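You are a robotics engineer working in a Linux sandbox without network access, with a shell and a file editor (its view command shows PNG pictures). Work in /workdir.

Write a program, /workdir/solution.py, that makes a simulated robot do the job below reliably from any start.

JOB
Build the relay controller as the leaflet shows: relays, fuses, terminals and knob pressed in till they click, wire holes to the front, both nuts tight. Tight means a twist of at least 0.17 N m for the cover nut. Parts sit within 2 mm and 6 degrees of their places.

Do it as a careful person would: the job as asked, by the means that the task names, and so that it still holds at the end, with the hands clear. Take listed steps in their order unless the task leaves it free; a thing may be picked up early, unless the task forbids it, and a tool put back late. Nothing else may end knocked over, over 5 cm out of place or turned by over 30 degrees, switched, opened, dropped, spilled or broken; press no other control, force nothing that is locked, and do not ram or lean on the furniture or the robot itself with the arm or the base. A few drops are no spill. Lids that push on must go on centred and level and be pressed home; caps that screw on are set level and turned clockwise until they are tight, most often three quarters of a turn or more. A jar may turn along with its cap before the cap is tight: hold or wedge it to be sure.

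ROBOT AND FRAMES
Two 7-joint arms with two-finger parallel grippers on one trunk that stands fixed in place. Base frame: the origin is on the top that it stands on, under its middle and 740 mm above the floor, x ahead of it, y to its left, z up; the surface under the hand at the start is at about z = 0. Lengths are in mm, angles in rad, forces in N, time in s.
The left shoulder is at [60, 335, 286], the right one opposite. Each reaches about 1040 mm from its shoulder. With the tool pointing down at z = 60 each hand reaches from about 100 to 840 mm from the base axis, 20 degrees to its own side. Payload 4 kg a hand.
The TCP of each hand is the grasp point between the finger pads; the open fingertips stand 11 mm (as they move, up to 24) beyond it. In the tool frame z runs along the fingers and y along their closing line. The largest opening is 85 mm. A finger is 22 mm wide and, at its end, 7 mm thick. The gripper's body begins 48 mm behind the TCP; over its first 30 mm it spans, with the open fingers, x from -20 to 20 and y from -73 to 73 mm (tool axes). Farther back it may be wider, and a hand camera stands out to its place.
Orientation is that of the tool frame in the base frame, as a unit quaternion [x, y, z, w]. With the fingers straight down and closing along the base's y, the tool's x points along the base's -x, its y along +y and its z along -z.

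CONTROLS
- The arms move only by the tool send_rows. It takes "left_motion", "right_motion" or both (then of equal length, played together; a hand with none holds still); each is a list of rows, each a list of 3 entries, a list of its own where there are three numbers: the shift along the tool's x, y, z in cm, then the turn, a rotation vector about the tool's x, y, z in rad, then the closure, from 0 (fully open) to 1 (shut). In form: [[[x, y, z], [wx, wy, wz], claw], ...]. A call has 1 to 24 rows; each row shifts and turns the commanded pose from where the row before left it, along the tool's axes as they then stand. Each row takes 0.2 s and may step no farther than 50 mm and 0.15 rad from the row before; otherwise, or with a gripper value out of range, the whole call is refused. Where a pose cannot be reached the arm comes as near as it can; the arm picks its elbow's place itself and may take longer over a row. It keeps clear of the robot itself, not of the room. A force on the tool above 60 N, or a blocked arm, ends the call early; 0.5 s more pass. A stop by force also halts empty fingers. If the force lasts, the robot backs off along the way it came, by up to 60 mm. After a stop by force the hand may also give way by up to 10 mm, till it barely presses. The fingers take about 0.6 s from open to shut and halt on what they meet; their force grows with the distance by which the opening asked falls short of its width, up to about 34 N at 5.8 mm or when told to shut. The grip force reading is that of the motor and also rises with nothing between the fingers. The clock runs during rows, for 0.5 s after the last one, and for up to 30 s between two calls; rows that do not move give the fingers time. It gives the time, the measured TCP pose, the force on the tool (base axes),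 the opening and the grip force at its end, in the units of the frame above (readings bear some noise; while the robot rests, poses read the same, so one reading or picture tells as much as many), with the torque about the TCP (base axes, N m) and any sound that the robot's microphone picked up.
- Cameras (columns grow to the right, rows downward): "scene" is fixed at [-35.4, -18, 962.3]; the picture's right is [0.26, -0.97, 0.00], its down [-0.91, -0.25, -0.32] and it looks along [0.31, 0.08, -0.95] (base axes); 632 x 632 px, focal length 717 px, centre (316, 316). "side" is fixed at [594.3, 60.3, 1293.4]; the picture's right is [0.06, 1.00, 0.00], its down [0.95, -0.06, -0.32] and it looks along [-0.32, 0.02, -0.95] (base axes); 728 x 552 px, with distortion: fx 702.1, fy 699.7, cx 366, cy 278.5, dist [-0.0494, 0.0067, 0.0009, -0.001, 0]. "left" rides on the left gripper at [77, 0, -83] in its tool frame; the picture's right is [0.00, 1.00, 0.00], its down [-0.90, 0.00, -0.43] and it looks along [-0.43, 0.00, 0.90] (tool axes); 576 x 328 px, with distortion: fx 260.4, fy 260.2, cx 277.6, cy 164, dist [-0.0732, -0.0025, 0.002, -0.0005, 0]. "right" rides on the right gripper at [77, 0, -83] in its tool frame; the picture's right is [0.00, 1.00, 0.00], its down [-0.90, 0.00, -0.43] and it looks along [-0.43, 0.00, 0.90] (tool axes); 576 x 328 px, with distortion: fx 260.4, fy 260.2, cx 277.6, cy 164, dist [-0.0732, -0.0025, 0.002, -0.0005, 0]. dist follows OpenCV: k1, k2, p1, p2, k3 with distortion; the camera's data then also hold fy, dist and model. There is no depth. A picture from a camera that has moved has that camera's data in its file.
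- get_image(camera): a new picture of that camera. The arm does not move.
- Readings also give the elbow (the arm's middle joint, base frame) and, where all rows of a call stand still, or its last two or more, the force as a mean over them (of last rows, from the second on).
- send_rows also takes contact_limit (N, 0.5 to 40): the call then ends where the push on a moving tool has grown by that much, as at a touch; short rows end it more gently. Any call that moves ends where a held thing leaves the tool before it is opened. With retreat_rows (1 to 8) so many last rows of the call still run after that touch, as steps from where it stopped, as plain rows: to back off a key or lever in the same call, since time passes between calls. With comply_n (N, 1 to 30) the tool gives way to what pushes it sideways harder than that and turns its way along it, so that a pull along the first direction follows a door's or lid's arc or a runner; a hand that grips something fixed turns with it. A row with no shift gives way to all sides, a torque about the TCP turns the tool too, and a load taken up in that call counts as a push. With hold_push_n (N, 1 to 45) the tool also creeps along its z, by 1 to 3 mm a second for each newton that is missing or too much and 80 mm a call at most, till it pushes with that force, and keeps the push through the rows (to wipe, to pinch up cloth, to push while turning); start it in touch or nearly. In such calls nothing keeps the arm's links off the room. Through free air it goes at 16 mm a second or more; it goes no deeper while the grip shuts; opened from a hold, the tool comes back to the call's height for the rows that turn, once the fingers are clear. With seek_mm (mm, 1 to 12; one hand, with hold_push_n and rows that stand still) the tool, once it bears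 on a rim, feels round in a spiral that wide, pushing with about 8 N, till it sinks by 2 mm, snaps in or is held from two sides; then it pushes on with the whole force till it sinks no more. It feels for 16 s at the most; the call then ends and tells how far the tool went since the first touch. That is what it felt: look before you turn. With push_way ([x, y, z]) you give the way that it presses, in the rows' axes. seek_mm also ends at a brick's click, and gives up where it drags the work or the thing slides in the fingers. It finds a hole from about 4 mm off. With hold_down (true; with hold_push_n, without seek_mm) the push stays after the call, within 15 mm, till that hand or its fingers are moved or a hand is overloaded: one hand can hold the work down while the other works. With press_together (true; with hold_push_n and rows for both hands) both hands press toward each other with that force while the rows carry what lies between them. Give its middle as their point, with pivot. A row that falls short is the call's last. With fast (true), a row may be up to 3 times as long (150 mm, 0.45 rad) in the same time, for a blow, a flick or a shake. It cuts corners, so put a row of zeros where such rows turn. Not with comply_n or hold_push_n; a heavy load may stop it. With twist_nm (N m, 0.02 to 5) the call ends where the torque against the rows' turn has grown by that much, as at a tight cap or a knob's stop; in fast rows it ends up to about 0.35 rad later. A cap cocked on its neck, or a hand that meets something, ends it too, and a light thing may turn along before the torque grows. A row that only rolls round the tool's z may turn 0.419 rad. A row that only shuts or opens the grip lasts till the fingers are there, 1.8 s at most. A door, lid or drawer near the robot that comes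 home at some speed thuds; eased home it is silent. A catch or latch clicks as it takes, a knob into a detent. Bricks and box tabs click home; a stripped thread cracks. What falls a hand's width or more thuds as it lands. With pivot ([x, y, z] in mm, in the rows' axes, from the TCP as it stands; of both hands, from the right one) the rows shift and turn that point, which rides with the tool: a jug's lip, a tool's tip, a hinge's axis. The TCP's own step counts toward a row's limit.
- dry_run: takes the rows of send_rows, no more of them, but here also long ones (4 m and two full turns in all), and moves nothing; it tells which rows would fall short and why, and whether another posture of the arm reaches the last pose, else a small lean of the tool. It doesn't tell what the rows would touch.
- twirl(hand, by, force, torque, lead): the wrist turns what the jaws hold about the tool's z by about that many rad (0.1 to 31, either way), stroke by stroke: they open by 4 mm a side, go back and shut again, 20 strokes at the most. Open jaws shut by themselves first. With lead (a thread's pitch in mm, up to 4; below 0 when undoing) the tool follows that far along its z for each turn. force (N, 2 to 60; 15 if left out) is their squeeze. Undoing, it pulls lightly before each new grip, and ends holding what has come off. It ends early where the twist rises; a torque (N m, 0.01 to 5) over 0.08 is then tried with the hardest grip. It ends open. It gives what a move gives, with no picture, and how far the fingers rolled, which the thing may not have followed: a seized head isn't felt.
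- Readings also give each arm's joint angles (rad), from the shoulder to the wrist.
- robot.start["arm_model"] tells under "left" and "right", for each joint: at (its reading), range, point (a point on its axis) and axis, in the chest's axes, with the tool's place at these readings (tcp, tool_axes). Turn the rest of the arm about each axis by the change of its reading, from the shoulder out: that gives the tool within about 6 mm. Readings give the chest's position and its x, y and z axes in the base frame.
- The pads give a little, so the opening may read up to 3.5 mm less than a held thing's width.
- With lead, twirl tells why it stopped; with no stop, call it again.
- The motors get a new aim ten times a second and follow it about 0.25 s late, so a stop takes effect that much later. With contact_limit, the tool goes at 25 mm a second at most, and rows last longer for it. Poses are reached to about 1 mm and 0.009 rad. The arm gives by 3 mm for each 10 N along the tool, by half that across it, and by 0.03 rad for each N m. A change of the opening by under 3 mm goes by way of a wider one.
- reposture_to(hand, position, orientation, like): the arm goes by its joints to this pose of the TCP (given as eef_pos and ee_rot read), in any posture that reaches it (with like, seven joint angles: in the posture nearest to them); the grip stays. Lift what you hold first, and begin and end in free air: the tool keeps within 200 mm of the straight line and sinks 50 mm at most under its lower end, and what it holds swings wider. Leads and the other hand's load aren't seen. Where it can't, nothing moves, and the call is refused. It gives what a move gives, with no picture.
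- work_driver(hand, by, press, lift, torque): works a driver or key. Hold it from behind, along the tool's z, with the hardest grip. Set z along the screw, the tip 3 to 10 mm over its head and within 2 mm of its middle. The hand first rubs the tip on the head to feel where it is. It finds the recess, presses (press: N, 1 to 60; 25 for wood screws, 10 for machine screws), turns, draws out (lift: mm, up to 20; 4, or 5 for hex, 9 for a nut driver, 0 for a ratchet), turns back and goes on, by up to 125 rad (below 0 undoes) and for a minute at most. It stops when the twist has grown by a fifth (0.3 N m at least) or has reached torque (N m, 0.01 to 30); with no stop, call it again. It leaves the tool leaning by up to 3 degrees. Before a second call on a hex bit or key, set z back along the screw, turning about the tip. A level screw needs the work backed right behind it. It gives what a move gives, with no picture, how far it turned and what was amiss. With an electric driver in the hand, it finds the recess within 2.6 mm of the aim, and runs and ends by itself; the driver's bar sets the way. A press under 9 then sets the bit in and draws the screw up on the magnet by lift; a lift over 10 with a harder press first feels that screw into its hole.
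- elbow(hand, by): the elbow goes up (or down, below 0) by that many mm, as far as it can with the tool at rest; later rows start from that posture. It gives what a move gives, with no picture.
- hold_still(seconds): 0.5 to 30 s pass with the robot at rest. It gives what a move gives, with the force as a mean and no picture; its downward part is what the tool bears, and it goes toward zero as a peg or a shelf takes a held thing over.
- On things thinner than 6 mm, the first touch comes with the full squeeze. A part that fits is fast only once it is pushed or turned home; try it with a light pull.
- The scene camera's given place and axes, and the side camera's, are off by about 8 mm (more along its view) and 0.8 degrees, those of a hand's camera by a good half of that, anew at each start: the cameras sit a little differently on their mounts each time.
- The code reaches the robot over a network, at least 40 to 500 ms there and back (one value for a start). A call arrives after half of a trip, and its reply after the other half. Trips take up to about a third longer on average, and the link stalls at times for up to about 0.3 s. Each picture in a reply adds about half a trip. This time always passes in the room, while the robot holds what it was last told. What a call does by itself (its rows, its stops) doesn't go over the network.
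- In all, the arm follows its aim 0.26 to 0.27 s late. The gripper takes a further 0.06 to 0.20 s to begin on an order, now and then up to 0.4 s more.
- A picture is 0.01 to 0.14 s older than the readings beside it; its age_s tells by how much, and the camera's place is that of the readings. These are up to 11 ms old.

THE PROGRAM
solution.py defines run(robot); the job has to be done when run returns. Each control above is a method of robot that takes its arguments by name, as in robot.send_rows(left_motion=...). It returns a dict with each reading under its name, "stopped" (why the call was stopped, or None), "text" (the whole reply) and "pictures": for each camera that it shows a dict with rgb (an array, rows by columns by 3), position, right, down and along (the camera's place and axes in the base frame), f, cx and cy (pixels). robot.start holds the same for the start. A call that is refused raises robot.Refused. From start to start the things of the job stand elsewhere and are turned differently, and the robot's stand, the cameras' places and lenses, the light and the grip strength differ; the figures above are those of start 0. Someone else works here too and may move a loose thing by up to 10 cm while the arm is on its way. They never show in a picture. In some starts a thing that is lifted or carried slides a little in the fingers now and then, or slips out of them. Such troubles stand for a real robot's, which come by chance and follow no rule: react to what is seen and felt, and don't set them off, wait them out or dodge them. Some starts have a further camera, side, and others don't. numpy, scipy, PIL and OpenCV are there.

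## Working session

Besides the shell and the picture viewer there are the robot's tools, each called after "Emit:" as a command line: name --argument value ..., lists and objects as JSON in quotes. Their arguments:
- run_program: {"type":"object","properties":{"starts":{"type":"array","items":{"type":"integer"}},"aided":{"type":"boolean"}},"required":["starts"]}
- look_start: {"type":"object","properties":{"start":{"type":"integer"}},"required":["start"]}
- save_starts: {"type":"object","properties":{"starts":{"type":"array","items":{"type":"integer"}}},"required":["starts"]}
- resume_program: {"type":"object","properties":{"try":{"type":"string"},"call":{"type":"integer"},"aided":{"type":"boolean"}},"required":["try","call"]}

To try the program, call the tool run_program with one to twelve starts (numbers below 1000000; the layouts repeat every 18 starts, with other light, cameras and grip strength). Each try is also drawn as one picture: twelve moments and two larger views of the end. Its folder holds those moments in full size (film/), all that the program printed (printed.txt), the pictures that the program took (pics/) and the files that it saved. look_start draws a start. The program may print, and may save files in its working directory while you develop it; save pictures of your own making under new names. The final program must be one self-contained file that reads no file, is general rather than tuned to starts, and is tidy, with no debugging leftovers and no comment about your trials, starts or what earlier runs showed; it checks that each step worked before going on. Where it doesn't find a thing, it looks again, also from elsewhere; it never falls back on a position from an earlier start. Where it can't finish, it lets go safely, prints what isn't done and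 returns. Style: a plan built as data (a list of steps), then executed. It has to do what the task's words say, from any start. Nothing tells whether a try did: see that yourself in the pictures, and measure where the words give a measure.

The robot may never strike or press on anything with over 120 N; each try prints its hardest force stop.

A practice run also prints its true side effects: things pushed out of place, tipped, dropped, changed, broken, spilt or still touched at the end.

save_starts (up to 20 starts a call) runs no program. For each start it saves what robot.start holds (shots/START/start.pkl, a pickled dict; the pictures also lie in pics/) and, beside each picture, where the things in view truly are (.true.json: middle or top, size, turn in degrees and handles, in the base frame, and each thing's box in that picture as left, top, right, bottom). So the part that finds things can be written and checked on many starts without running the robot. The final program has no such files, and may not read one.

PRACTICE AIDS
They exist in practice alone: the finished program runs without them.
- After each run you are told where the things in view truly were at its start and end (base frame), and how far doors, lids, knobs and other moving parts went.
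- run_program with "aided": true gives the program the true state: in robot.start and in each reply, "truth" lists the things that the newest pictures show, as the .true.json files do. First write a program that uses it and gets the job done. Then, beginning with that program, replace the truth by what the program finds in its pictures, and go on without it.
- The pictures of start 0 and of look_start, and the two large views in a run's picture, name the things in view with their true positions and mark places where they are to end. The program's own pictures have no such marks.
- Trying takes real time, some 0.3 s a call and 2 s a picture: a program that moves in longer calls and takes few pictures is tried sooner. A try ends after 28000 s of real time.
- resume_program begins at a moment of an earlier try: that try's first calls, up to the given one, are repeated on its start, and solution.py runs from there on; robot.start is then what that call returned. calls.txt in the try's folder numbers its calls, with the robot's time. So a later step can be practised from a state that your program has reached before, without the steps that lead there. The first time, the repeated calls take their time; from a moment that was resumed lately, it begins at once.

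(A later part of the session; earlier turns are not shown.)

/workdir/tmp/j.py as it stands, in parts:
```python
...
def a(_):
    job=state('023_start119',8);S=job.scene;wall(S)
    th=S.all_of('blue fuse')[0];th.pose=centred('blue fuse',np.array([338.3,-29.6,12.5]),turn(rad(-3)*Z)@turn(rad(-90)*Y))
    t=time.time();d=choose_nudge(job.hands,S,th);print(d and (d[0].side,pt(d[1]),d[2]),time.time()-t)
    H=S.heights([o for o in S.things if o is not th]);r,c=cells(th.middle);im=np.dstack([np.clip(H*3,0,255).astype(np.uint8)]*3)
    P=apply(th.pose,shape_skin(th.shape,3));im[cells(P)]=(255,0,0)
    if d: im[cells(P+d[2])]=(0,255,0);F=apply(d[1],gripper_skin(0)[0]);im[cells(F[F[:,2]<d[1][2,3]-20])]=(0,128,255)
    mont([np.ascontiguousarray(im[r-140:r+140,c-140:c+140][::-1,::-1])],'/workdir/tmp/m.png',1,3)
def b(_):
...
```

View /workdir/runs/025_start211/film.png

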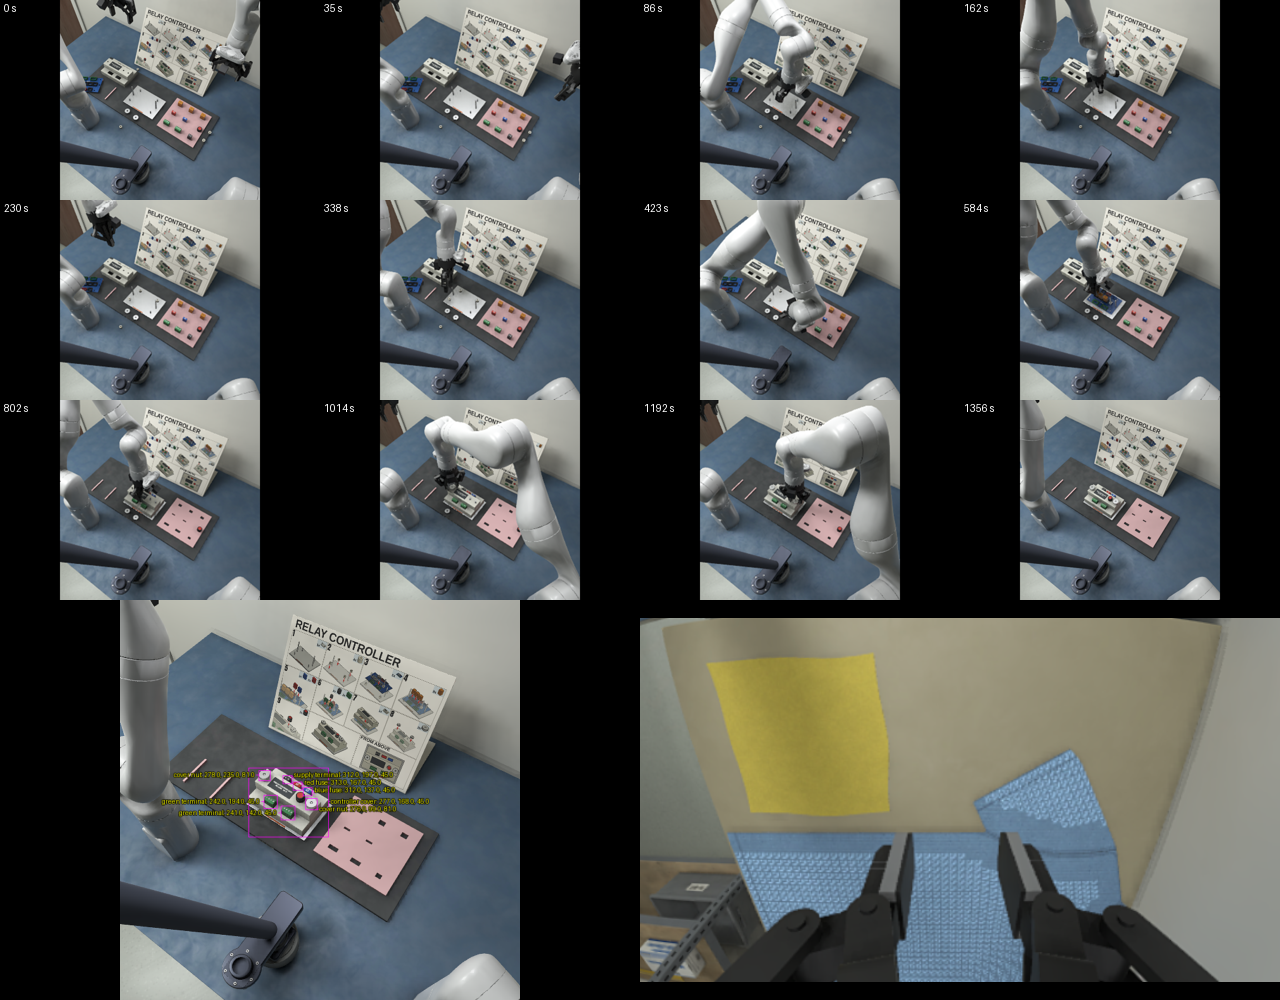

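```bash
cd /workdir; cat > tmp/end.py <<'E'
import glob,cv2,numpy as np,sys
ims=[]
for d in sorted(glob.glob(f'/workdir/runs/{sys.argv[1]}_start*')):
    im=cv2.imread(sorted(glob.glob(d+'/film/*.png'))[-1]);h,w=im.shape[:2]
    hsv=cv2.cvtColor(im,cv2.COLOR_BGR2HSV)
    g=((abs(hsv[...,0].astype(int)-65)<15)&(hsv[...,1]>70)&(hsv[...,2]>50));g[:int(.36*h)]=0
    y,x=np.median(np.argwhere(g),0).astype(int) if g.any() else (h//2,w//2)
    r=int(w*.115);x+=r//4;y-=r//4
    c=cv2.resize(np.pad(im,((r,r),(r,r),(0,0)))[y:y+2*r,x:x+2*r],(380,380),interpolation=cv2.INTER_CUBIC)
    cv2.putText(c,d[-3:],(4,20),0,.7,(0,255,255),2);ims.append(c)
while len(ims)%4: ims.append(0*ims[0])
cv2.imwrite('/workdir/tmp/m.png',np.vstack([np.hstack(ims[i:i+4]) for i in range(0,len(ims),4)]))
E
python3 tmp/end.py 025; grep -n "^SOCKETS\|^PINS\|^STUDS\|^SHAFT" -A2 solution.py | head -20; for s in 210 211 212 213 214 215 216 217 218 219; do echo "$s twirl calls: $(grep -c twirl runs/025_start$s/calls.txt)"; done
```

```text
221:PINS = [(36, 52), (36, -52), (-36, 62), (-36, -62)]
222:STUDS = [(0, 68), (0, -68)]
223:SHAFT = (0, -38)
224-PIN_TOP, STUD_TOP, SHAFT_TOP, SOCKET_TOP, NUT_COLLAR = 19.0, 69.0, 57.0, 9.0, 5.3
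225:SOCKETS = {"relay": [(0, -9), (0, 18), (0, 45)], "blue fuse": [(36, -30)], "red fuse": [(36, 0)],
226-           "green terminal": [(-35, -26), (-35, 26)], "supply terminal": [(35, 30)]}
227-SIZES = {"spacer": (12, 12, 12), "nut": (24, 24, 14), "knob": (20.8, 20.8, 16.3), "relay": (16, 20, 29),
210 twirl calls: 8
211 twirl calls: 8
212 twirl calls: 8
213 twirl calls: 8
214 twirl calls: 8
215 twirl calls: 8
216 twirl calls: 8
217 twirl calls: 8
218 twirl calls: 8
219 twirl calls: 8
```

View /workdir/tmp/m.png

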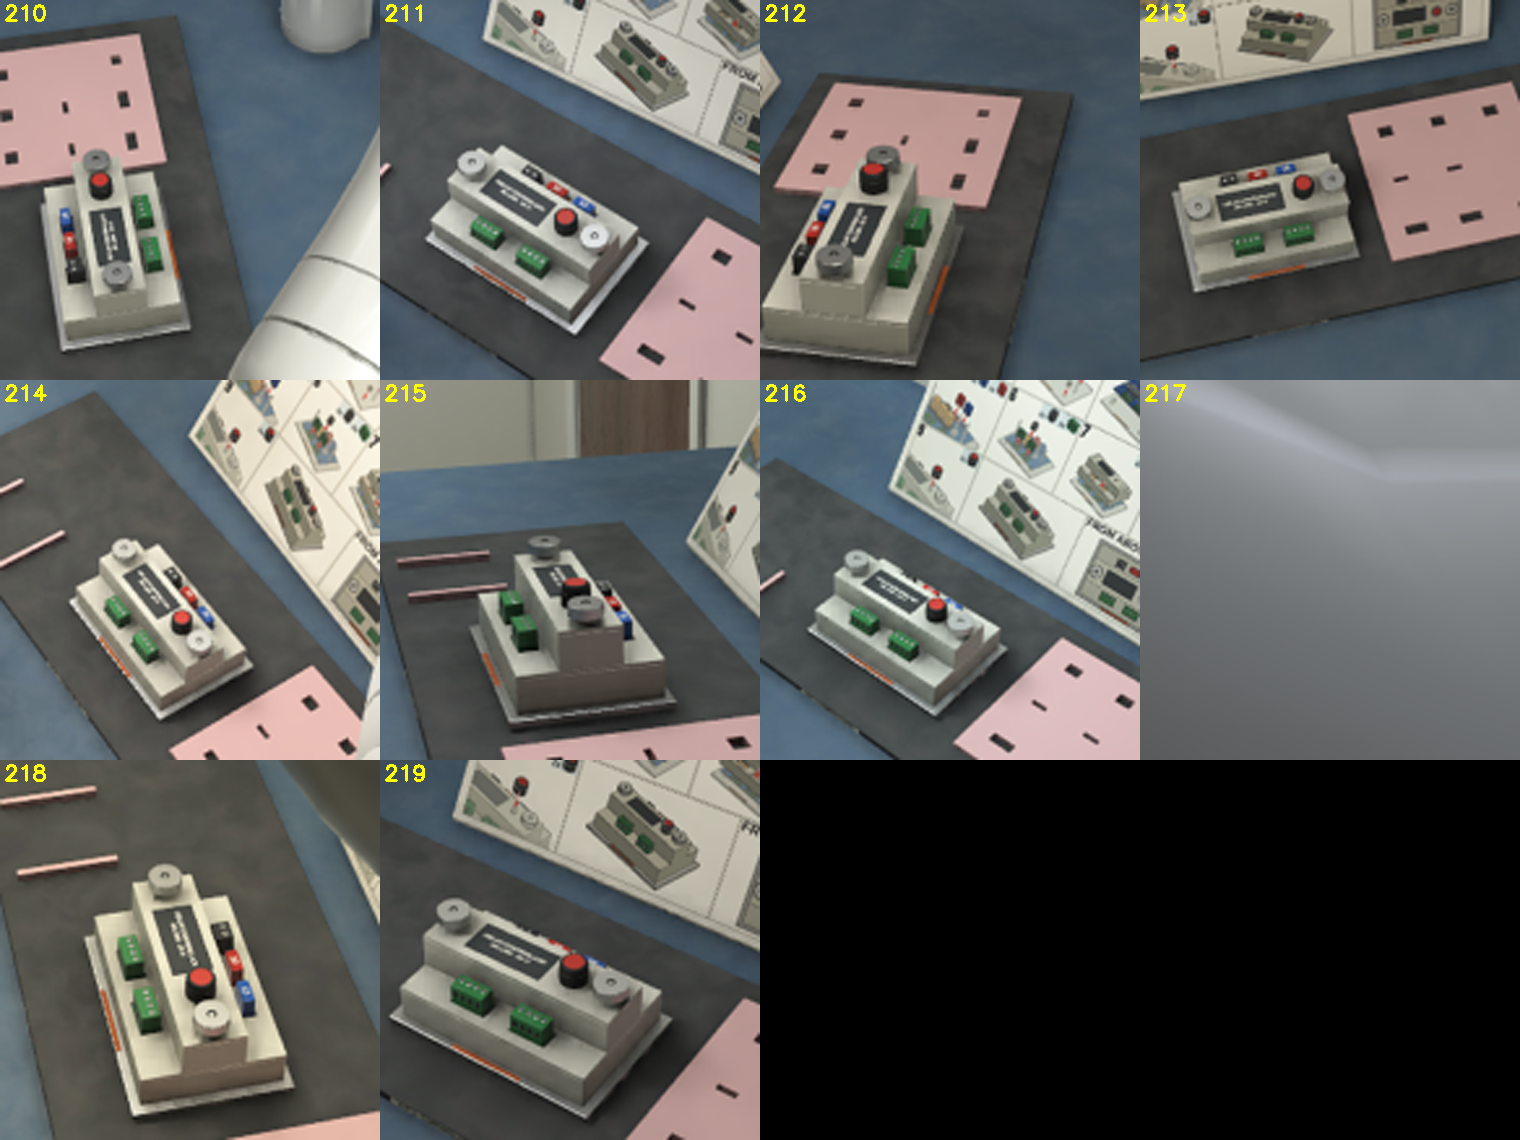

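View /workdir/runs/025_start217/film.png

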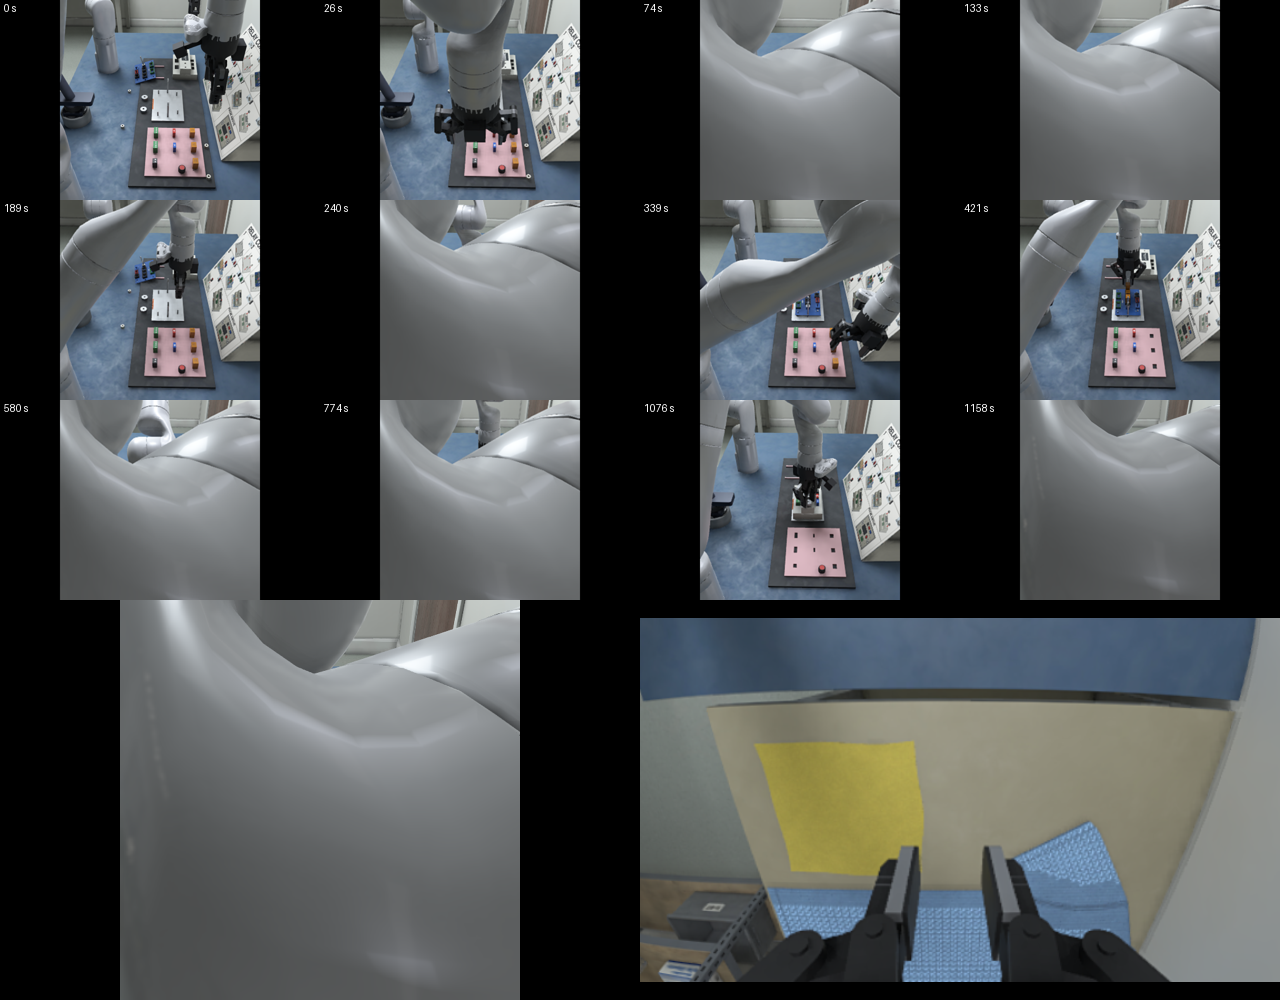

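```bash
cd /workdir; ls runs/025_start217/pics | tail -6; ls runs/025_start217/film; tail -n 22 runs/025_start217/calls.txt; cat runs/025_start217/printed.txt; sed -n 1,40p solution.py; grep -n "open(\|import \|pickle\|truth" solution.py | grep -v "open_to\|def opened" ; grep -n "#" solution.py | cut -c1-200 | sed 's/.*#/#/' 
```

```text
444_right.json
444_right.png
446_right.json
446_right.png
454_right.json
454_right.png
00_0s.png
01_26s.png
02_74s.png
03_133s.png
04_189s.png
05_240s.png
06_339s.png
07_421s.png
08_580s.png
09_774s.png
10_1076s.png
11_1158s.png
392 1109.7 s send_rows
393 1123.0 s reposture_to
394 1125.8 s send_rows
395 1126.1 s get_image
396 1128.3 s send_rows
397 1128.5 s get_image
398 1131.0 s send_rows
399 1132.7 s send_rows
400 1134.6 s send_rows
401 1136.0 s send_rows
402 1137.7 s send_rows
403 1140.9 s send_rows
404 1141.2 s get_image
405 1142.8 s send_rows
406 1144.2 s send_rows
407 1145.2 s send_rows
408 1146.2 s send_rows
409 1147.2 s send_rows
410 1149.9 s send_rows
411 1151.4 s send_rows
412 1153.0 s send_rows
413 1157.7 s send_rows
The relay controller is built.
import copy
from collections import namedtuple
from contextlib import suppress
from functools import lru_cache
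from itertools import compress, product, takewhile

import cv2
import numpy as np
from scipy.linalg import eigh
from scipy.spatial import ConvexHull
from scipy.spatial.transform import Rotation

# ---------------------------------------------------------------- geometry

X, Y, Z = np.eye(3)
inv = np.linalg.inv
norm = np.linalg.norm
rad = np.radians


class Trouble(Exception):
    """An attempt at a step has failed; the step may be tried again."""


class Blocked(Trouble):
    """An arm does not get to a pose."""


def unit(v):
    return v / np.sqrt((v * v).sum(-1, keepdims=True) + 1e-18)


def turn(vector):
    return Rotation.from_rotvec(vector).as_matrix()


def turn_vector(R):
    return Rotation.from_matrix(R[:3, :3]).as_rotvec()


1:import copy
2:from collections import namedtuple
3:from contextlib import suppress
4:from functools import lru_cache
5:from itertools import compress, product, takewhile
7:import cv2
8:import numpy as np
9:from scipy.linalg import eigh
10:from scipy.spatial import ConvexHull
11:from scipy.spatial.transform import Rotation
# ---------------------------------------------------------------- geometry
# ---------------------------------------------------------------- models of the parts
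# A part's frame: origin under the middle of its body, x to the controller's back, z up.
# point, direction, normals of both faces, drawn on one face
# ---------------------------------------------------------------- pictures
# how far a pose may be off: three turns, three shifts
# on the dark mat any edge may be part of the outline
# of the tool's reading from where the camera's data put the tool
# pixels kept clear around the fingers
# ---------------------------------------------------------------- what lies where
# 1 mm cells
# of the table behind the plate; the wall may come right after it
# it may lean on something, and its pose is known only roughly
# it is known which way round it is
# on the rims of its head and its collar
# on its blades
# the present part has been heard to click
# that a small part must reach to count as seen
# ---------------------------------------------------------------- arms
# nothing loose stands higher than this
# ---------------------------------------------------------------- how to hold a part
# pose: of the tool, in the part's frame
# with the stances at both ends
# pose: of the part; lift: how far above it the hand must stop
# The blocks by which a part may be held: the block's frame, its size and the closing directions (degrees).
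# one that lies on its side may also be held by its two ends
# of the block's middle from that of the pads
# between a part's body and the fingertips that come down to nudge it
# ---------------------------------------------------------------- the plan
# place: where the part's origin ends in the plate's frame; entry: the height at which it first meets its guide.
# ---------------------------------------------------------------- looking
# how a small part may move between the pads, in the tool's axes
# where a closer look or the fingers have found nothing
# one picture tells little along its line of sight
# ---------------------------------------------------------------- the job
# height of the TCP above a nut's base at which the fingers pass over the knob's shaft
# of the controller, taken before a large part hides it
# where parts have been sought for the present step
# a part has been on its way to the place of the present step
# Taking a part
# Fitting it
# the other actions are checked by feel and sound
# the latter two: pictures that cannot be evaluated
```

Emit:
run_program --starts '[220,221,222,223,224,225,226,227]'

```text
start 220: the program ran to its end; ended at 1336 s after 498 calls; force stops 0; side effects: none; picture: runs/026_start220/film.png
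truly, at the start (base frame, mm): spacer middle [406.0, 182.0, 14.0], turned -132.0 degrees; spacer middle [601.0, -182.0, 6.0], turned 31.0 degrees; spacer middle [156.0, 131.0, 6.0], turned -145.0 degrees; spacer middle [451.0, -129.0, 14.0], turned -61.0 degrees; controller board middle [236.0, 338.0, 45.0], turned -77.0 degrees; controller cover middle [401.0, 378.0, 37.0], turned 124.0 degrees; plug-in relay middle [410.0, -85.0, 26.0], turned -90.0 degrees; plug-in relay middle [410.0, -145.0, 26.0], turned -90.0 degrees; plug-in relay middle [410.0, -205.0, 26.0], turned -90.0 degrees; green terminal middle [290.0, -85.0, 25.0], turned -90.0 degrees; green terminal middle [235.0, -141.0, 15.0], turned 95.0 degrees; supply terminal middle [290.0, -205.0, 25.0], turned -90.0 degrees; red fuse middle [350.0, -85.0, 24.0], turned -90.0 degrees; blue fuse middle [350.0, -145.0, 24.0], turned -90.0 degrees; cover nut middle [233.0, 171.0, 15.0], turned 58.0 degrees; cover nut middle [240.0, 36.0, 15.0], turned -90.0 degrees
truly, at the end (base frame, mm): spacer middle [294.0, 8.0, 22.0], turned -84.0 degrees; spacer middle [366.0, 18.0, 22.0], turned 54.0 degrees; spacer middle [294.0, 131.0, 22.0], turned 155.0 degrees; spacer middle [366.0, 122.0, 22.0], turned -64.0 degrees; controller board middle [330.0, 69.0, 57.0], turned -90.0 degrees; controller cover middle [330.0, 70.0, 45.0], turned -90.0 degrees; plug-in relay middle [330.0, 115.0, 47.0], turned -90.0 degrees; plug-in relay middle [330.0, 88.0, 47.0], turned -90.0 degrees; plug-in relay middle [330.0, 61.0, 47.0], turned -90.0 degrees; green terminal middle [295.0, 43.0, 45.0], turned -90.0 degrees; green terminal middle [295.0, 95.0, 45.0], turned -89.0 degrees; supply terminal middle [365.0, 100.0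, 45.0], turned -90.0 degrees; red fuse middle [366.0, 70.0, 45.0], turned -90.0 degrees; blue fuse middle [366.0, 40.0, 45.0], turned -90.0 degrees; cover nut middle [330.0, 2.0, 81.0], turned 32.0 degrees; cover nut middle [329.0, 138.0, 81.0], turned -128.0 degrees
The relay controller is built.

start 221: the program ran to its end; ended at 1256 s after 527 calls; force stops 0; side effects: none; picture: runs/026_start221/film.png
truly, at the start (base frame, mm): spacer middle [204.0, -21.0, 6.0], turned -22.0 degrees; spacer middle [280.0, 216.0, 14.0], turned -109.0 degrees; spacer middle [240.0, -57.0, 14.0], turned 84.0 degrees; spacer middle [160.0, -103.0, 6.0], turned -73.0 degrees; controller board middle [204.0, 361.0, 39.0], turned -89.0 degrees; controller cover middle [424.0, 282.0, 37.0], turned -84.0 degrees; plug-in relay middle [410.0, -85.0, 26.0], turned -90.0 degrees; plug-in relay middle [410.0, -145.0, 26.0], turned -90.0 degrees; plug-in relay middle [410.0, -205.0, 26.0], turned -90.0 degrees; green terminal middle [290.0, -85.0, 25.0], turned -90.0 degrees; green terminal middle [290.0, -145.0, 25.0], turned -90.0 degrees; supply terminal middle [290.0, -205.0, 25.0], turned -90.0 degrees; red fuse middle [350.0, -85.0, 24.0], turned -90.0 degrees; blue fuse middle [353.0, -135.0, 19.0], turned 13.0 degrees; cover nut middle [240.0, 104.0, 15.0], turned -90.0 degrees; cover nut middle [240.0, 36.0, 15.0], turned -90.0 degrees
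truly, at the end (base frame, mm): spacer middle [365.0, 123.0, 22.0], turned -24.0 degrees; spacer middle [294.0, 8.0, 22.0], turned -49.0 degrees; spacer middle [366.0, 19.0, 22.0], turned 100.0 degrees; spacer middle [293.0, 132.0, 22.0], turned -10.0 degrees; controller board middle [330.0, 70.0, 57.0], turned -89.0 degrees; controller cover middle [330.0, 71.0, 45.0], turned -89.0 degrees; plug-in relay middle [330.0, 115.0, 47.0], turned -90.0 degrees; plug-in relay middle [330.0, 88.0, 47.0], turned -90.0 degrees; plug-in relay middle [330.0, 61.0, 47.0], turned -90.0 degrees; green terminal middle [295.0, 96.0, 45.0], turned -90.0 degrees; green terminal middle [295.0, 44.0, 45.0], turned -90.0 degrees; supply terminal middle [365.0, 101.0, 45.0], turned -90.0 degrees; red fuse middle [366.0, 71.0, 45.0], turned -90.0 degrees; blue fuse middle [366.0, 41.0, 45.0], turned -91.0 degrees; cover nut middle [330.0, 3.0, 81.0], turned -115.0 degrees; cover nut middle [329.0, 139.0, 81.0], turned -111.0 degrees
The relay controller is built.

start 222: the program ran to its end; ended at 1332 s after 494 calls; force stops 0; side effects: none; picture: runs/026_start222/film.png
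truly, at the start (base frame, mm): spacer middle [310.0, 199.0, 14.0], turned 150.0 degrees; spacer middle [155.0, -125.0, 6.0], turned -154.0 degrees; spacer middle [179.0, 81.0, 6.0], turned -109.0 degrees; spacer middle [269.0, -395.0, 6.0], turned 83.0 degrees; controller board middle [182.0, 196.0, 37.0], turned 125.0 degrees; controller cover middle [418.0, 225.0, 37.0], turned -85.0 degrees; plug-in relay middle [410.0, -185.0, 26.0], turned -90.0 degrees; plug-in relay middle [410.0, -245.0, 26.0], turned -90.0 degrees; plug-in relay middle [410.0, -305.0, 26.0], turned -90.0 degrees; green terminal middle [290.0, -185.0, 25.0], turned -90.0 degrees; green terminal middle [290.0, -245.0, 25.0], turned -90.0 degrees; supply terminal middle [290.0, -305.0, 25.0], turned -90.0 degrees; red fuse middle [350.0, -185.0, 24.0], turned -90.0 degrees; blue fuse middle [350.0, -245.0, 24.0], turned -90.0 degrees; cover nut middle [232.0, 73.0, 15.0], turned 15.0 degrees; cover nut middle [224.0, -83.0, 15.0], turned 118.0 degrees
truly, at the end (base frame, mm): spacer middle [367.0, 22.0, 22.0], turned -172.0 degrees; spacer middle [294.0, 33.0, 22.0], turned -95.0 degrees; spacer middle [293.0, -91.0, 22.0], turned -40.0 degrees; spacer middle [366.0, -82.0, 22.0], turned 95.0 degrees; controller board middle [330.0, -29.0, 57.0], turned -91.0 degrees; controller cover middle [331.0, -30.0, 45.0], turned -91.0 degrees; plug-in relay middle [331.0, 15.0, 47.0], turned -92.0 degrees; plug-in relay middle [331.0, -11.0, 47.0], turned -92.0 degrees; plug-in relay middle [330.0, -38.0, 47.0], turned -92.0 degrees; green terminal middle [295.0, -55.0, 45.0], turned -91.0 degrees; green terminal middle [296.0, -3.0, 45.0], turned -91.0 degrees; supply terminal middle [366.0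, 0.0, 45.0], turned -91.0 degrees; red fuse middle [366.0, -30.0, 45.0], turned -92.0 degrees; blue fuse middle [366.0, -60.0, 45.0], turned -91.0 degrees; cover nut middle [329.0, -97.0, 81.0], turned -9.0 degrees; cover nut middle [331.0, 39.0, 81.0], turned 92.0 degrees
lower over studs cover: the cover has slipped out of the fingers
The relay controller is built.

start 223: the program ran to its end; ended at 1198 s after 436 calls; force stops 0; side effects: none; picture: runs/026_start223/film.png
truly, at the start (base frame, mm): spacer middle [463.0, -104.0, 14.0], turned 90.0 degrees; spacer middle [449.0, -149.0, 14.0], turned 167.0 degrees; spacer middle [221.0, 90.0, 14.0], turned 61.0 degrees; spacer middle [486.0, 7.0, 6.0], turned -9.0 degrees; controller board middle [249.0, 427.0, 45.0], turned -12.0 degrees; controller cover middle [396.0, 385.0, 37.0], turned -90.0 degrees; plug-in relay middle [410.0, 15.0, 26.0], turned -90.0 degrees; plug-in relay middle [410.0, -45.0, 26.0], turned -90.0 degrees; plug-in relay middle [410.0, -105.0, 26.0], turned -90.0 degrees; green terminal middle [290.0, 15.0, 25.0], turned -90.0 degrees; green terminal middle [290.0, -45.0, 25.0], turned -90.0 degrees; supply terminal middle [290.0, -105.0, 25.0], turned -90.0 degrees; red fuse middle [350.0, 15.0, 24.0], turned -90.0 degrees; blue fuse middle [350.0, -45.0, 24.0], turned -90.0 degrees; cover nut middle [244.0, 137.0, 15.0], turned 1.0 degrees; cover nut middle [243.0, 43.0, 15.0], turned 66.0 degrees
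truly, at the end (base frame, mm): spacer middle [366.0, 118.0, 22.0], turned 47.0 degrees; spacer middle [366.0, 222.0, 22.0], turned 160.0 degrees; spacer middle [294.0, 109.0, 22.0], turned 120.0 degrees; spacer middle [294.0, 233.0, 22.0], turned -13.0 degrees; controller board middle [331.0, 170.0, 57.0], turned -90.0 degrees; controller cover middle [331.0, 170.0, 45.0], turned -90.0 degrees; plug-in relay middle [331.0, 215.0, 47.0], turned -90.0 degrees; plug-in relay middle [331.0, 188.0, 47.0], turned -90.0 degrees; plug-in relay middle [331.0, 161.0, 47.0], turned -91.0 degrees; green terminal middle [296.0, 144.0, 45.0], turned -90.0 degrees; green terminal middle [296.0, 196.0, 45.0], turned -90.0 degrees; supply terminal middle [366.0, 200.0, 45.0], turned -90.0 degrees; red fuse middle [367.0, 170.0, 45.0], turned -90.0 degrees; blue fuse middle [367.0, 140.0, 45.0], turned -90.0 degrees; cover nut middle [331.0, 238.0, 81.0], turned -22.0 degrees; cover nut middle [330.0, 102.0, 81.0], turned 10.0 degrees
The relay controller is built.

start 224: the program ran to its end; ended at 1248 s after 541 calls; force stops 0; side effects: none; picture: runs/026_start224/film.png
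truly, at the start (base frame, mm): spacer middle [308.0, 199.0, 14.0], turned 102.0 degrees; spacer middle [474.0, 147.0, 6.0], turned -26.0 degrees; spacer middle [201.0, -162.0, 6.0], turned -26.0 degrees; spacer middle [378.0, -404.0, 6.0], turned 145.0 degrees; controller board middle [187.0, 122.0, 37.0], turned -74.0 degrees; controller cover middle [396.0, 185.0, 37.0], turned -90.0 degrees; plug-in relay middle [410.0, -185.0, 26.0], turned -90.0 degrees; plug-in relay middle [410.0, -245.0, 26.0], turned -90.0 degrees; plug-in relay middle [410.0, -305.0, 26.0], turned -90.0 degrees; green terminal middle [290.0, -185.0, 25.0], turned -90.0 degrees; green terminal middle [290.0, -245.0, 25.0], turned -90.0 degrees; supply terminal middle [290.0, -305.0, 25.0], turned -90.0 degrees; red fuse middle [350.0, -185.0, 24.0], turned -90.0 degrees; blue fuse middle [350.0, -245.0, 24.0], turned -90.0 degrees; cover nut middle [240.0, 4.0, 15.0], turned -90.0 degrees; cover nut middle [240.0, -64.0, 15.0], turned -90.0 degrees
truly, at the end (base frame, mm): spacer middle [294.0, 33.0, 22.0], turned 130.0 degrees; spacer middle [293.0, -91.0, 22.0], turned 92.0 degrees; spacer middle [365.0, -81.0, 22.0], turned -38.0 degrees; spacer middle [366.0, 23.0, 22.0], turned 180.0 degrees; controller board middle [329.0, -29.0, 57.0], turned -90.0 degrees; controller cover middle [329.0, -30.0, 45.0], turned -90.0 degrees; plug-in relay middle [329.0, 16.0, 47.0], turned -91.0 degrees; plug-in relay middle [329.0, -38.0, 47.0], turned -91.0 degrees; plug-in relay middle [329.0, -11.0, 47.0], turned -91.0 degrees; green terminal middle [294.0, -3.0, 45.0], turned -91.0 degrees; green terminal middle [294.0, -55.0, 45.0], turned -91.0 degrees; supply terminal middle [364.0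, 1.0, 45.0], turned -90.0 degrees; red fuse middle [365.0, -29.0, 45.0], turned -91.0 degrees; blue fuse middle [365.0, -59.0, 45.0], turned -91.0 degrees; cover nut middle [329.0, -97.0, 81.0], turned -96.0 degrees; cover nut middle [329.0, 39.0, 81.0], turned -111.0 degrees
slip on spacer: the spacer has slipped out of the fingers
click in green terminal: the green terminal has slipped out of the fingers
The relay controller is built.

start 225: the program ran to its end; ended at 1178 s after 463 calls; force stops 0; side effects: none; picture: runs/026_start225/film.png
truly, at the start (base frame, mm): spacer middle [479.0, -170.0, 6.0], turned -31.0 degrees; spacer middle [479.0, 156.0, 6.0], turned 31.0 degrees; spacer middle [208.0, -168.0, 6.0], turned -90.0 degrees; spacer middle [298.0, 87.0, 14.0], turned -124.0 degrees; controller board middle [200.0, 168.0, 39.0], turned 143.0 degrees; controller cover middle [396.0, 185.0, 37.0], turned -90.0 degrees; plug-in relay middle [410.0, -185.0, 26.0], turned -90.0 degrees; plug-in relay middle [410.0, -245.0, 26.0], turned -90.0 degrees; plug-in relay middle [410.0, -305.0, 26.0], turned -90.0 degrees; green terminal middle [290.0, -185.0, 25.0], turned -90.0 degrees; green terminal middle [290.0, -245.0, 25.0], turned -90.0 degrees; supply terminal middle [290.0, -305.0, 25.0], turned -90.0 degrees; red fuse middle [350.0, -185.0, 24.0], turned -90.0 degrees; blue fuse middle [350.0, -245.0, 24.0], turned -90.0 degrees; cover nut middle [240.0, 4.0, 15.0], turned -90.0 degrees; cover nut middle [240.0, -64.0, 15.0], turned -90.0 degrees
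truly, at the end (base frame, mm): spacer middle [294.0, 33.0, 22.0], turned -34.0 degrees; spacer middle [366.0, 23.0, 22.0], turned 33.0 degrees; spacer middle [294.0, -91.0, 22.0], turned -170.0 degrees; spacer middle [367.0, -81.0, 22.0], turned -172.0 degrees; controller board middle [330.0, -29.0, 57.0], turned -90.0 degrees; controller cover middle [331.0, -29.0, 45.0], turned -90.0 degrees; plug-in relay middle [330.0, -11.0, 47.0], turned -91.0 degrees; plug-in relay middle [330.0, 16.0, 47.0], turned -91.0 degrees; plug-in relay middle [330.0, -38.0, 47.0], turned -91.0 degrees; green terminal middle [296.0, -55.0, 45.0], turned -90.0 degrees; green terminal middle [295.0, -3.0, 45.0], turned -90.0 degrees; supply terminal middle [365.0, 1.0, 45.0], turned -90.0 degrees; red fuse middle [366.0, -29.0, 45.0], turned -91.0 degrees; blue fuse middle [367.0, -59.0, 45.0], turned -91.0 degrees; cover nut middle [330.0, 39.0, 81.0], turned -108.0 degrees; cover nut middle [330.0, -97.0, 81.0], turned -116.0 degrees
The relay controller is built.

start 226: the program ran to its end; ended at 1322 s after 517 calls; force stops 0; side effects: none; picture: runs/026_start226/film.png
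truly, at the start (base frame, mm): spacer middle [455.0, 269.0, 14.0], turned 40.0 degrees; spacer middle [208.0, -36.0, 6.0], turned 90.0 degrees; spacer middle [547.0, -180.0, 6.0], turned 92.0 degrees; spacer middle [475.0, -181.0, 6.0], turned 89.0 degrees; controller board middle [239.0, 311.0, 43.0], turned -175.0 degrees; controller cover middle [406.0, 383.0, 37.0], turned -104.0 degrees; plug-in relay middle [410.0, -85.0, 26.0], turned -90.0 degrees; plug-in relay middle [410.0, -145.0, 26.0], turned -90.0 degrees; plug-in relay middle [410.0, -205.0, 26.0], turned -90.0 degrees; green terminal middle [290.0, -85.0, 25.0], turned -90.0 degrees; green terminal middle [290.0, -145.0, 25.0], turned -90.0 degrees; supply terminal middle [290.0, -205.0, 25.0], turned -90.0 degrees; red fuse middle [350.0, -85.0, 24.0], turned -90.0 degrees; blue fuse middle [350.0, -145.0, 24.0], turned -90.0 degrees; cover nut middle [240.0, 104.0, 15.0], turned -90.0 degrees; cover nut middle [221.0, 54.0, 15.0], turned -138.0 degrees
truly, at the end (base frame, mm): spacer middle [367.0, 18.0, 22.0], turned -6.0 degrees; spacer middle [295.0, 8.0, 22.0], turned 135.0 degrees; spacer middle [294.0, 132.0, 22.0], turned 15.0 degrees; spacer middle [366.0, 122.0, 22.0], turned 93.0 degrees; controller board middle [330.0, 70.0, 57.0], turned -90.0 degrees; controller cover middle [331.0, 70.0, 45.0], turned -90.0 degrees; plug-in relay middle [330.0, 88.0, 47.0], turned -90.0 degrees; plug-in relay middle [330.0, 115.0, 47.0], turned -90.0 degrees; plug-in relay middle [330.0, 61.0, 47.0], turned -90.0 degrees; green terminal middle [295.0, 44.0, 45.0], turned -90.0 degrees; green terminal middle [295.0, 96.0, 45.0], turned -90.0 degrees; supply terminal middle [365.0, 100.0,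 45.0], turned -90.0 degrees; red fuse middle [366.0, 70.0, 45.0], turned -89.0 degrees; blue fuse middle [366.0, 40.0, 45.0], turned -90.0 degrees; cover nut middle [330.0, 138.0, 81.0], turned -108.0 degrees; cover nut middle [331.0, 2.0, 81.0], turned -162.0 degrees
slip on spacer: the spacer is no longer where it was
lower over studs cover: the cover has slipped out of the fingers
The relay controller is built.

start 227: the program ran to its end; ended at 1073 s after 425 calls; force stops 0; side effects: none; picture: runs/026_start227/film.png
truly, at the start (base frame, mm): spacer middle [479.0, 23.0, 6.0], turned 58.0 degrees; spacer middle [478.0, 217.0, 6.0], turned 168.0 degrees; spacer middle [253.0, -126.0, 14.0], turned 24.0 degrees; spacer middle [192.0, 163.0, 6.0], turned -110.0 degrees; controller board middle [210.0, 346.0, 40.0], turned 65.0 degrees; controller cover middle [396.0, 285.0, 37.0], turned -90.0 degrees; plug-in relay middle [410.0, -85.0, 26.0], turned -90.0 degrees; plug-in relay middle [410.0, -145.0, 26.0], turned -90.0 degrees; plug-in relay middle [410.0, -205.0, 26.0], turned -90.0 degrees; green terminal middle [290.0, -85.0, 25.0], turned -90.0 degrees; green terminal middle [290.0, -145.0, 25.0], turned -90.0 degrees; supply terminal middle [290.0, -205.0, 25.0], turned -90.0 degrees; red fuse middle [350.0, -85.0, 24.0], turned -90.0 degrees; blue fuse middle [350.0, -145.0, 24.0], turned -90.0 degrees; cover nut middle [240.0, 104.0, 15.0], turned -90.0 degrees; cover nut middle [240.0, 36.0, 15.0], turned -90.0 degrees
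truly, at the end (base frame, mm): spacer middle [292.0, 132.0, 22.0], turned 63.0 degrees; spacer middle [294.0, 8.0, 22.0], turned -159.0 degrees; spacer middle [364.0, 123.0, 22.0], turned 12.0 degrees; spacer middle [366.0, 19.0, 22.0], turned -116.0 degrees; controller board middle [329.0, 71.0, 57.0], turned -89.0 degrees; controller cover middle [329.0, 70.0, 45.0], turned -89.0 degrees; plug-in relay middle [328.0, 116.0, 47.0], turned -89.0 degrees; plug-in relay middle [328.0, 89.0, 47.0], turned -89.0 degrees; plug-in relay middle [329.0, 62.0, 47.0], turned -89.0 degrees; green terminal middle [293.0, 96.0, 45.0], turned -90.0 degrees; green terminal middle [294.0, 44.0, 45.0], turned -89.0 degrees; supply terminal middle [363.0, 101.0, 45.0], turned -89.0 degrees; red fuse middle [365.0, 71.0, 45.0], turned -90.0 degrees; blue fuse middle [365.0, 41.0, 45.0], turned -89.0 degrees; cover nut middle [330.0, 3.0, 81.0], turned -108.0 degrees; cover nut middle [328.0, 139.0, 81.0], turned -107.0 degrees
The relay controller is built.
```

```bash
cd /workdir; python3 tmp/end.py 026; cmp solution.py runs/026_start227/solution.py && echo same; cat runs/025_start*/printed.txt runs/026_start*/printed.txt | sed 's/^[^:]*: //' | sort | uniq -c | sort -rn; grep -l slipped runs/02[56]_start*/printed.txt
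```

```text
same
     18 The relay controller is built.
      3 the spacer has slipped out of the fingers
      2 the cover has slipped out of the fingers
      1 the spacer is no longer where it was
      1 the relay has slipped out of the fingers
      1 the red fuse has slipped out of the fingers
      1 the nut has slipped out of the fingers
      1 the green terminal has slipped out of the fingers
      1 no knob is in sight
      1 no grip on the spacer was free
      1 no grip on the nut was free
runs/025_start211/printed.txt
runs/025_start213/printed.txt
runs/026_start222/printed.txt
runs/026_start224/printed.txt
runs/026_start226/printed.txt
```

View /workdir/tmp/m.png

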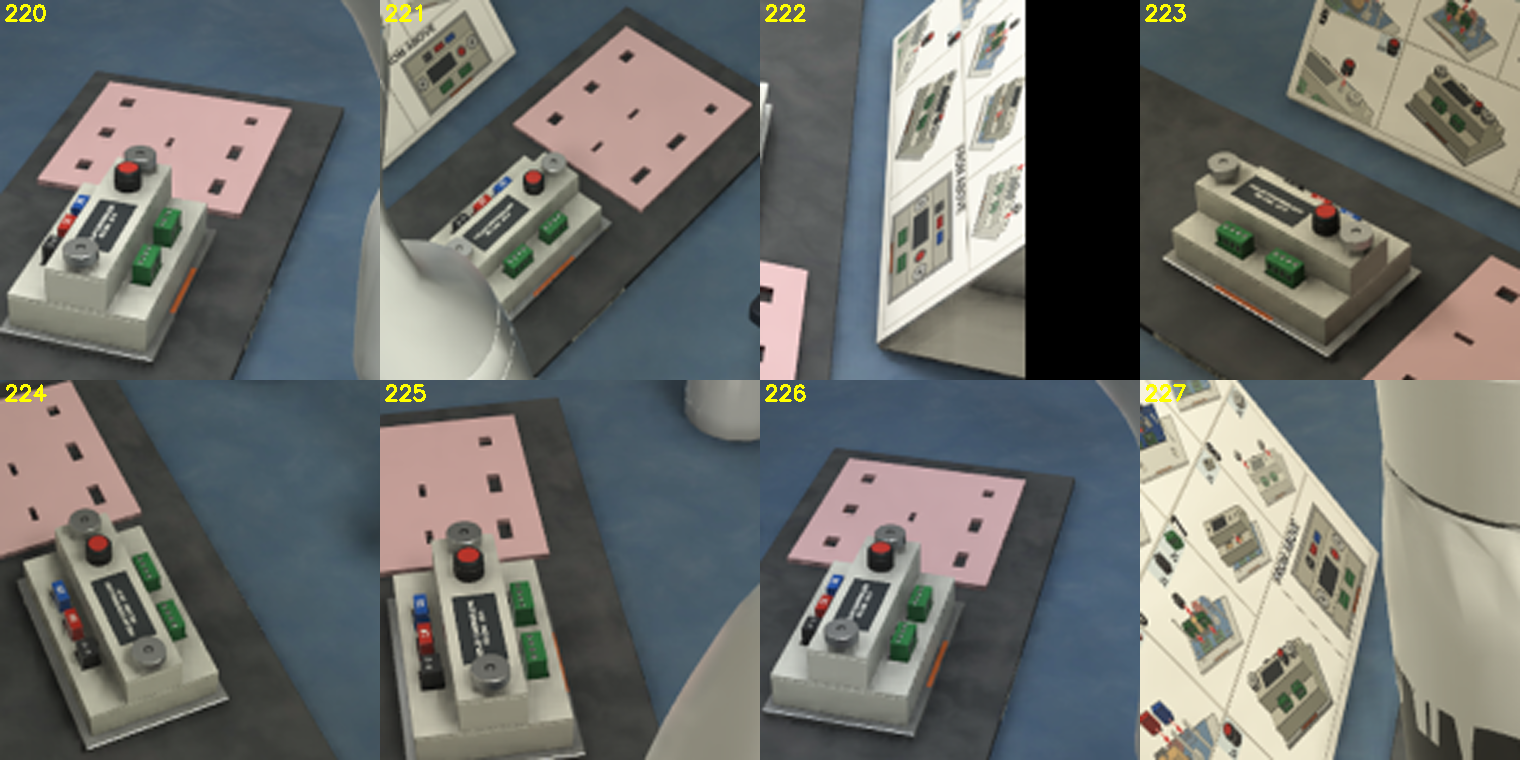

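```bash
cd /workdir; python3 - <<'E'
import glob,cv2,numpy as np
ims=[cv2.resize(cv2.imread(sorted(glob.glob(f'runs/026_start{s}/film/*.png'))[-1]),(900,900),interpolation=cv2.INTER_CUBIC) for s in (222,227)]
cv2.imwrite('tmp/m.png',np.hstack(ims))
E
```

```text
(no output)
```

View /workdir/tmp/m.png

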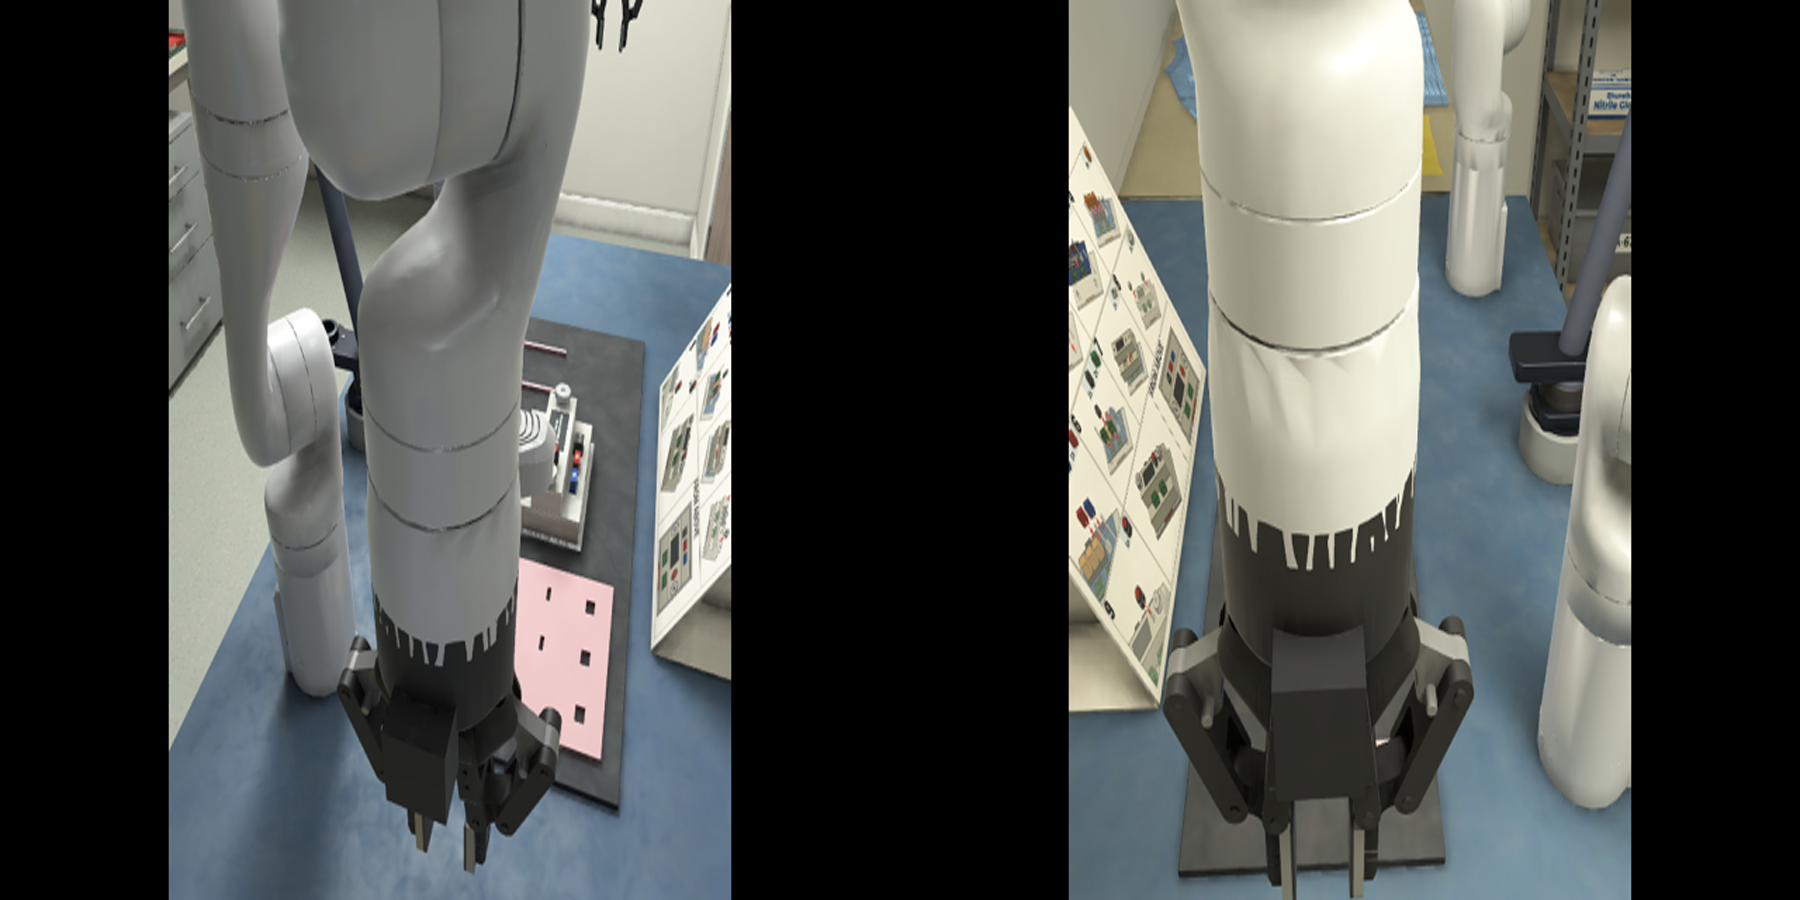

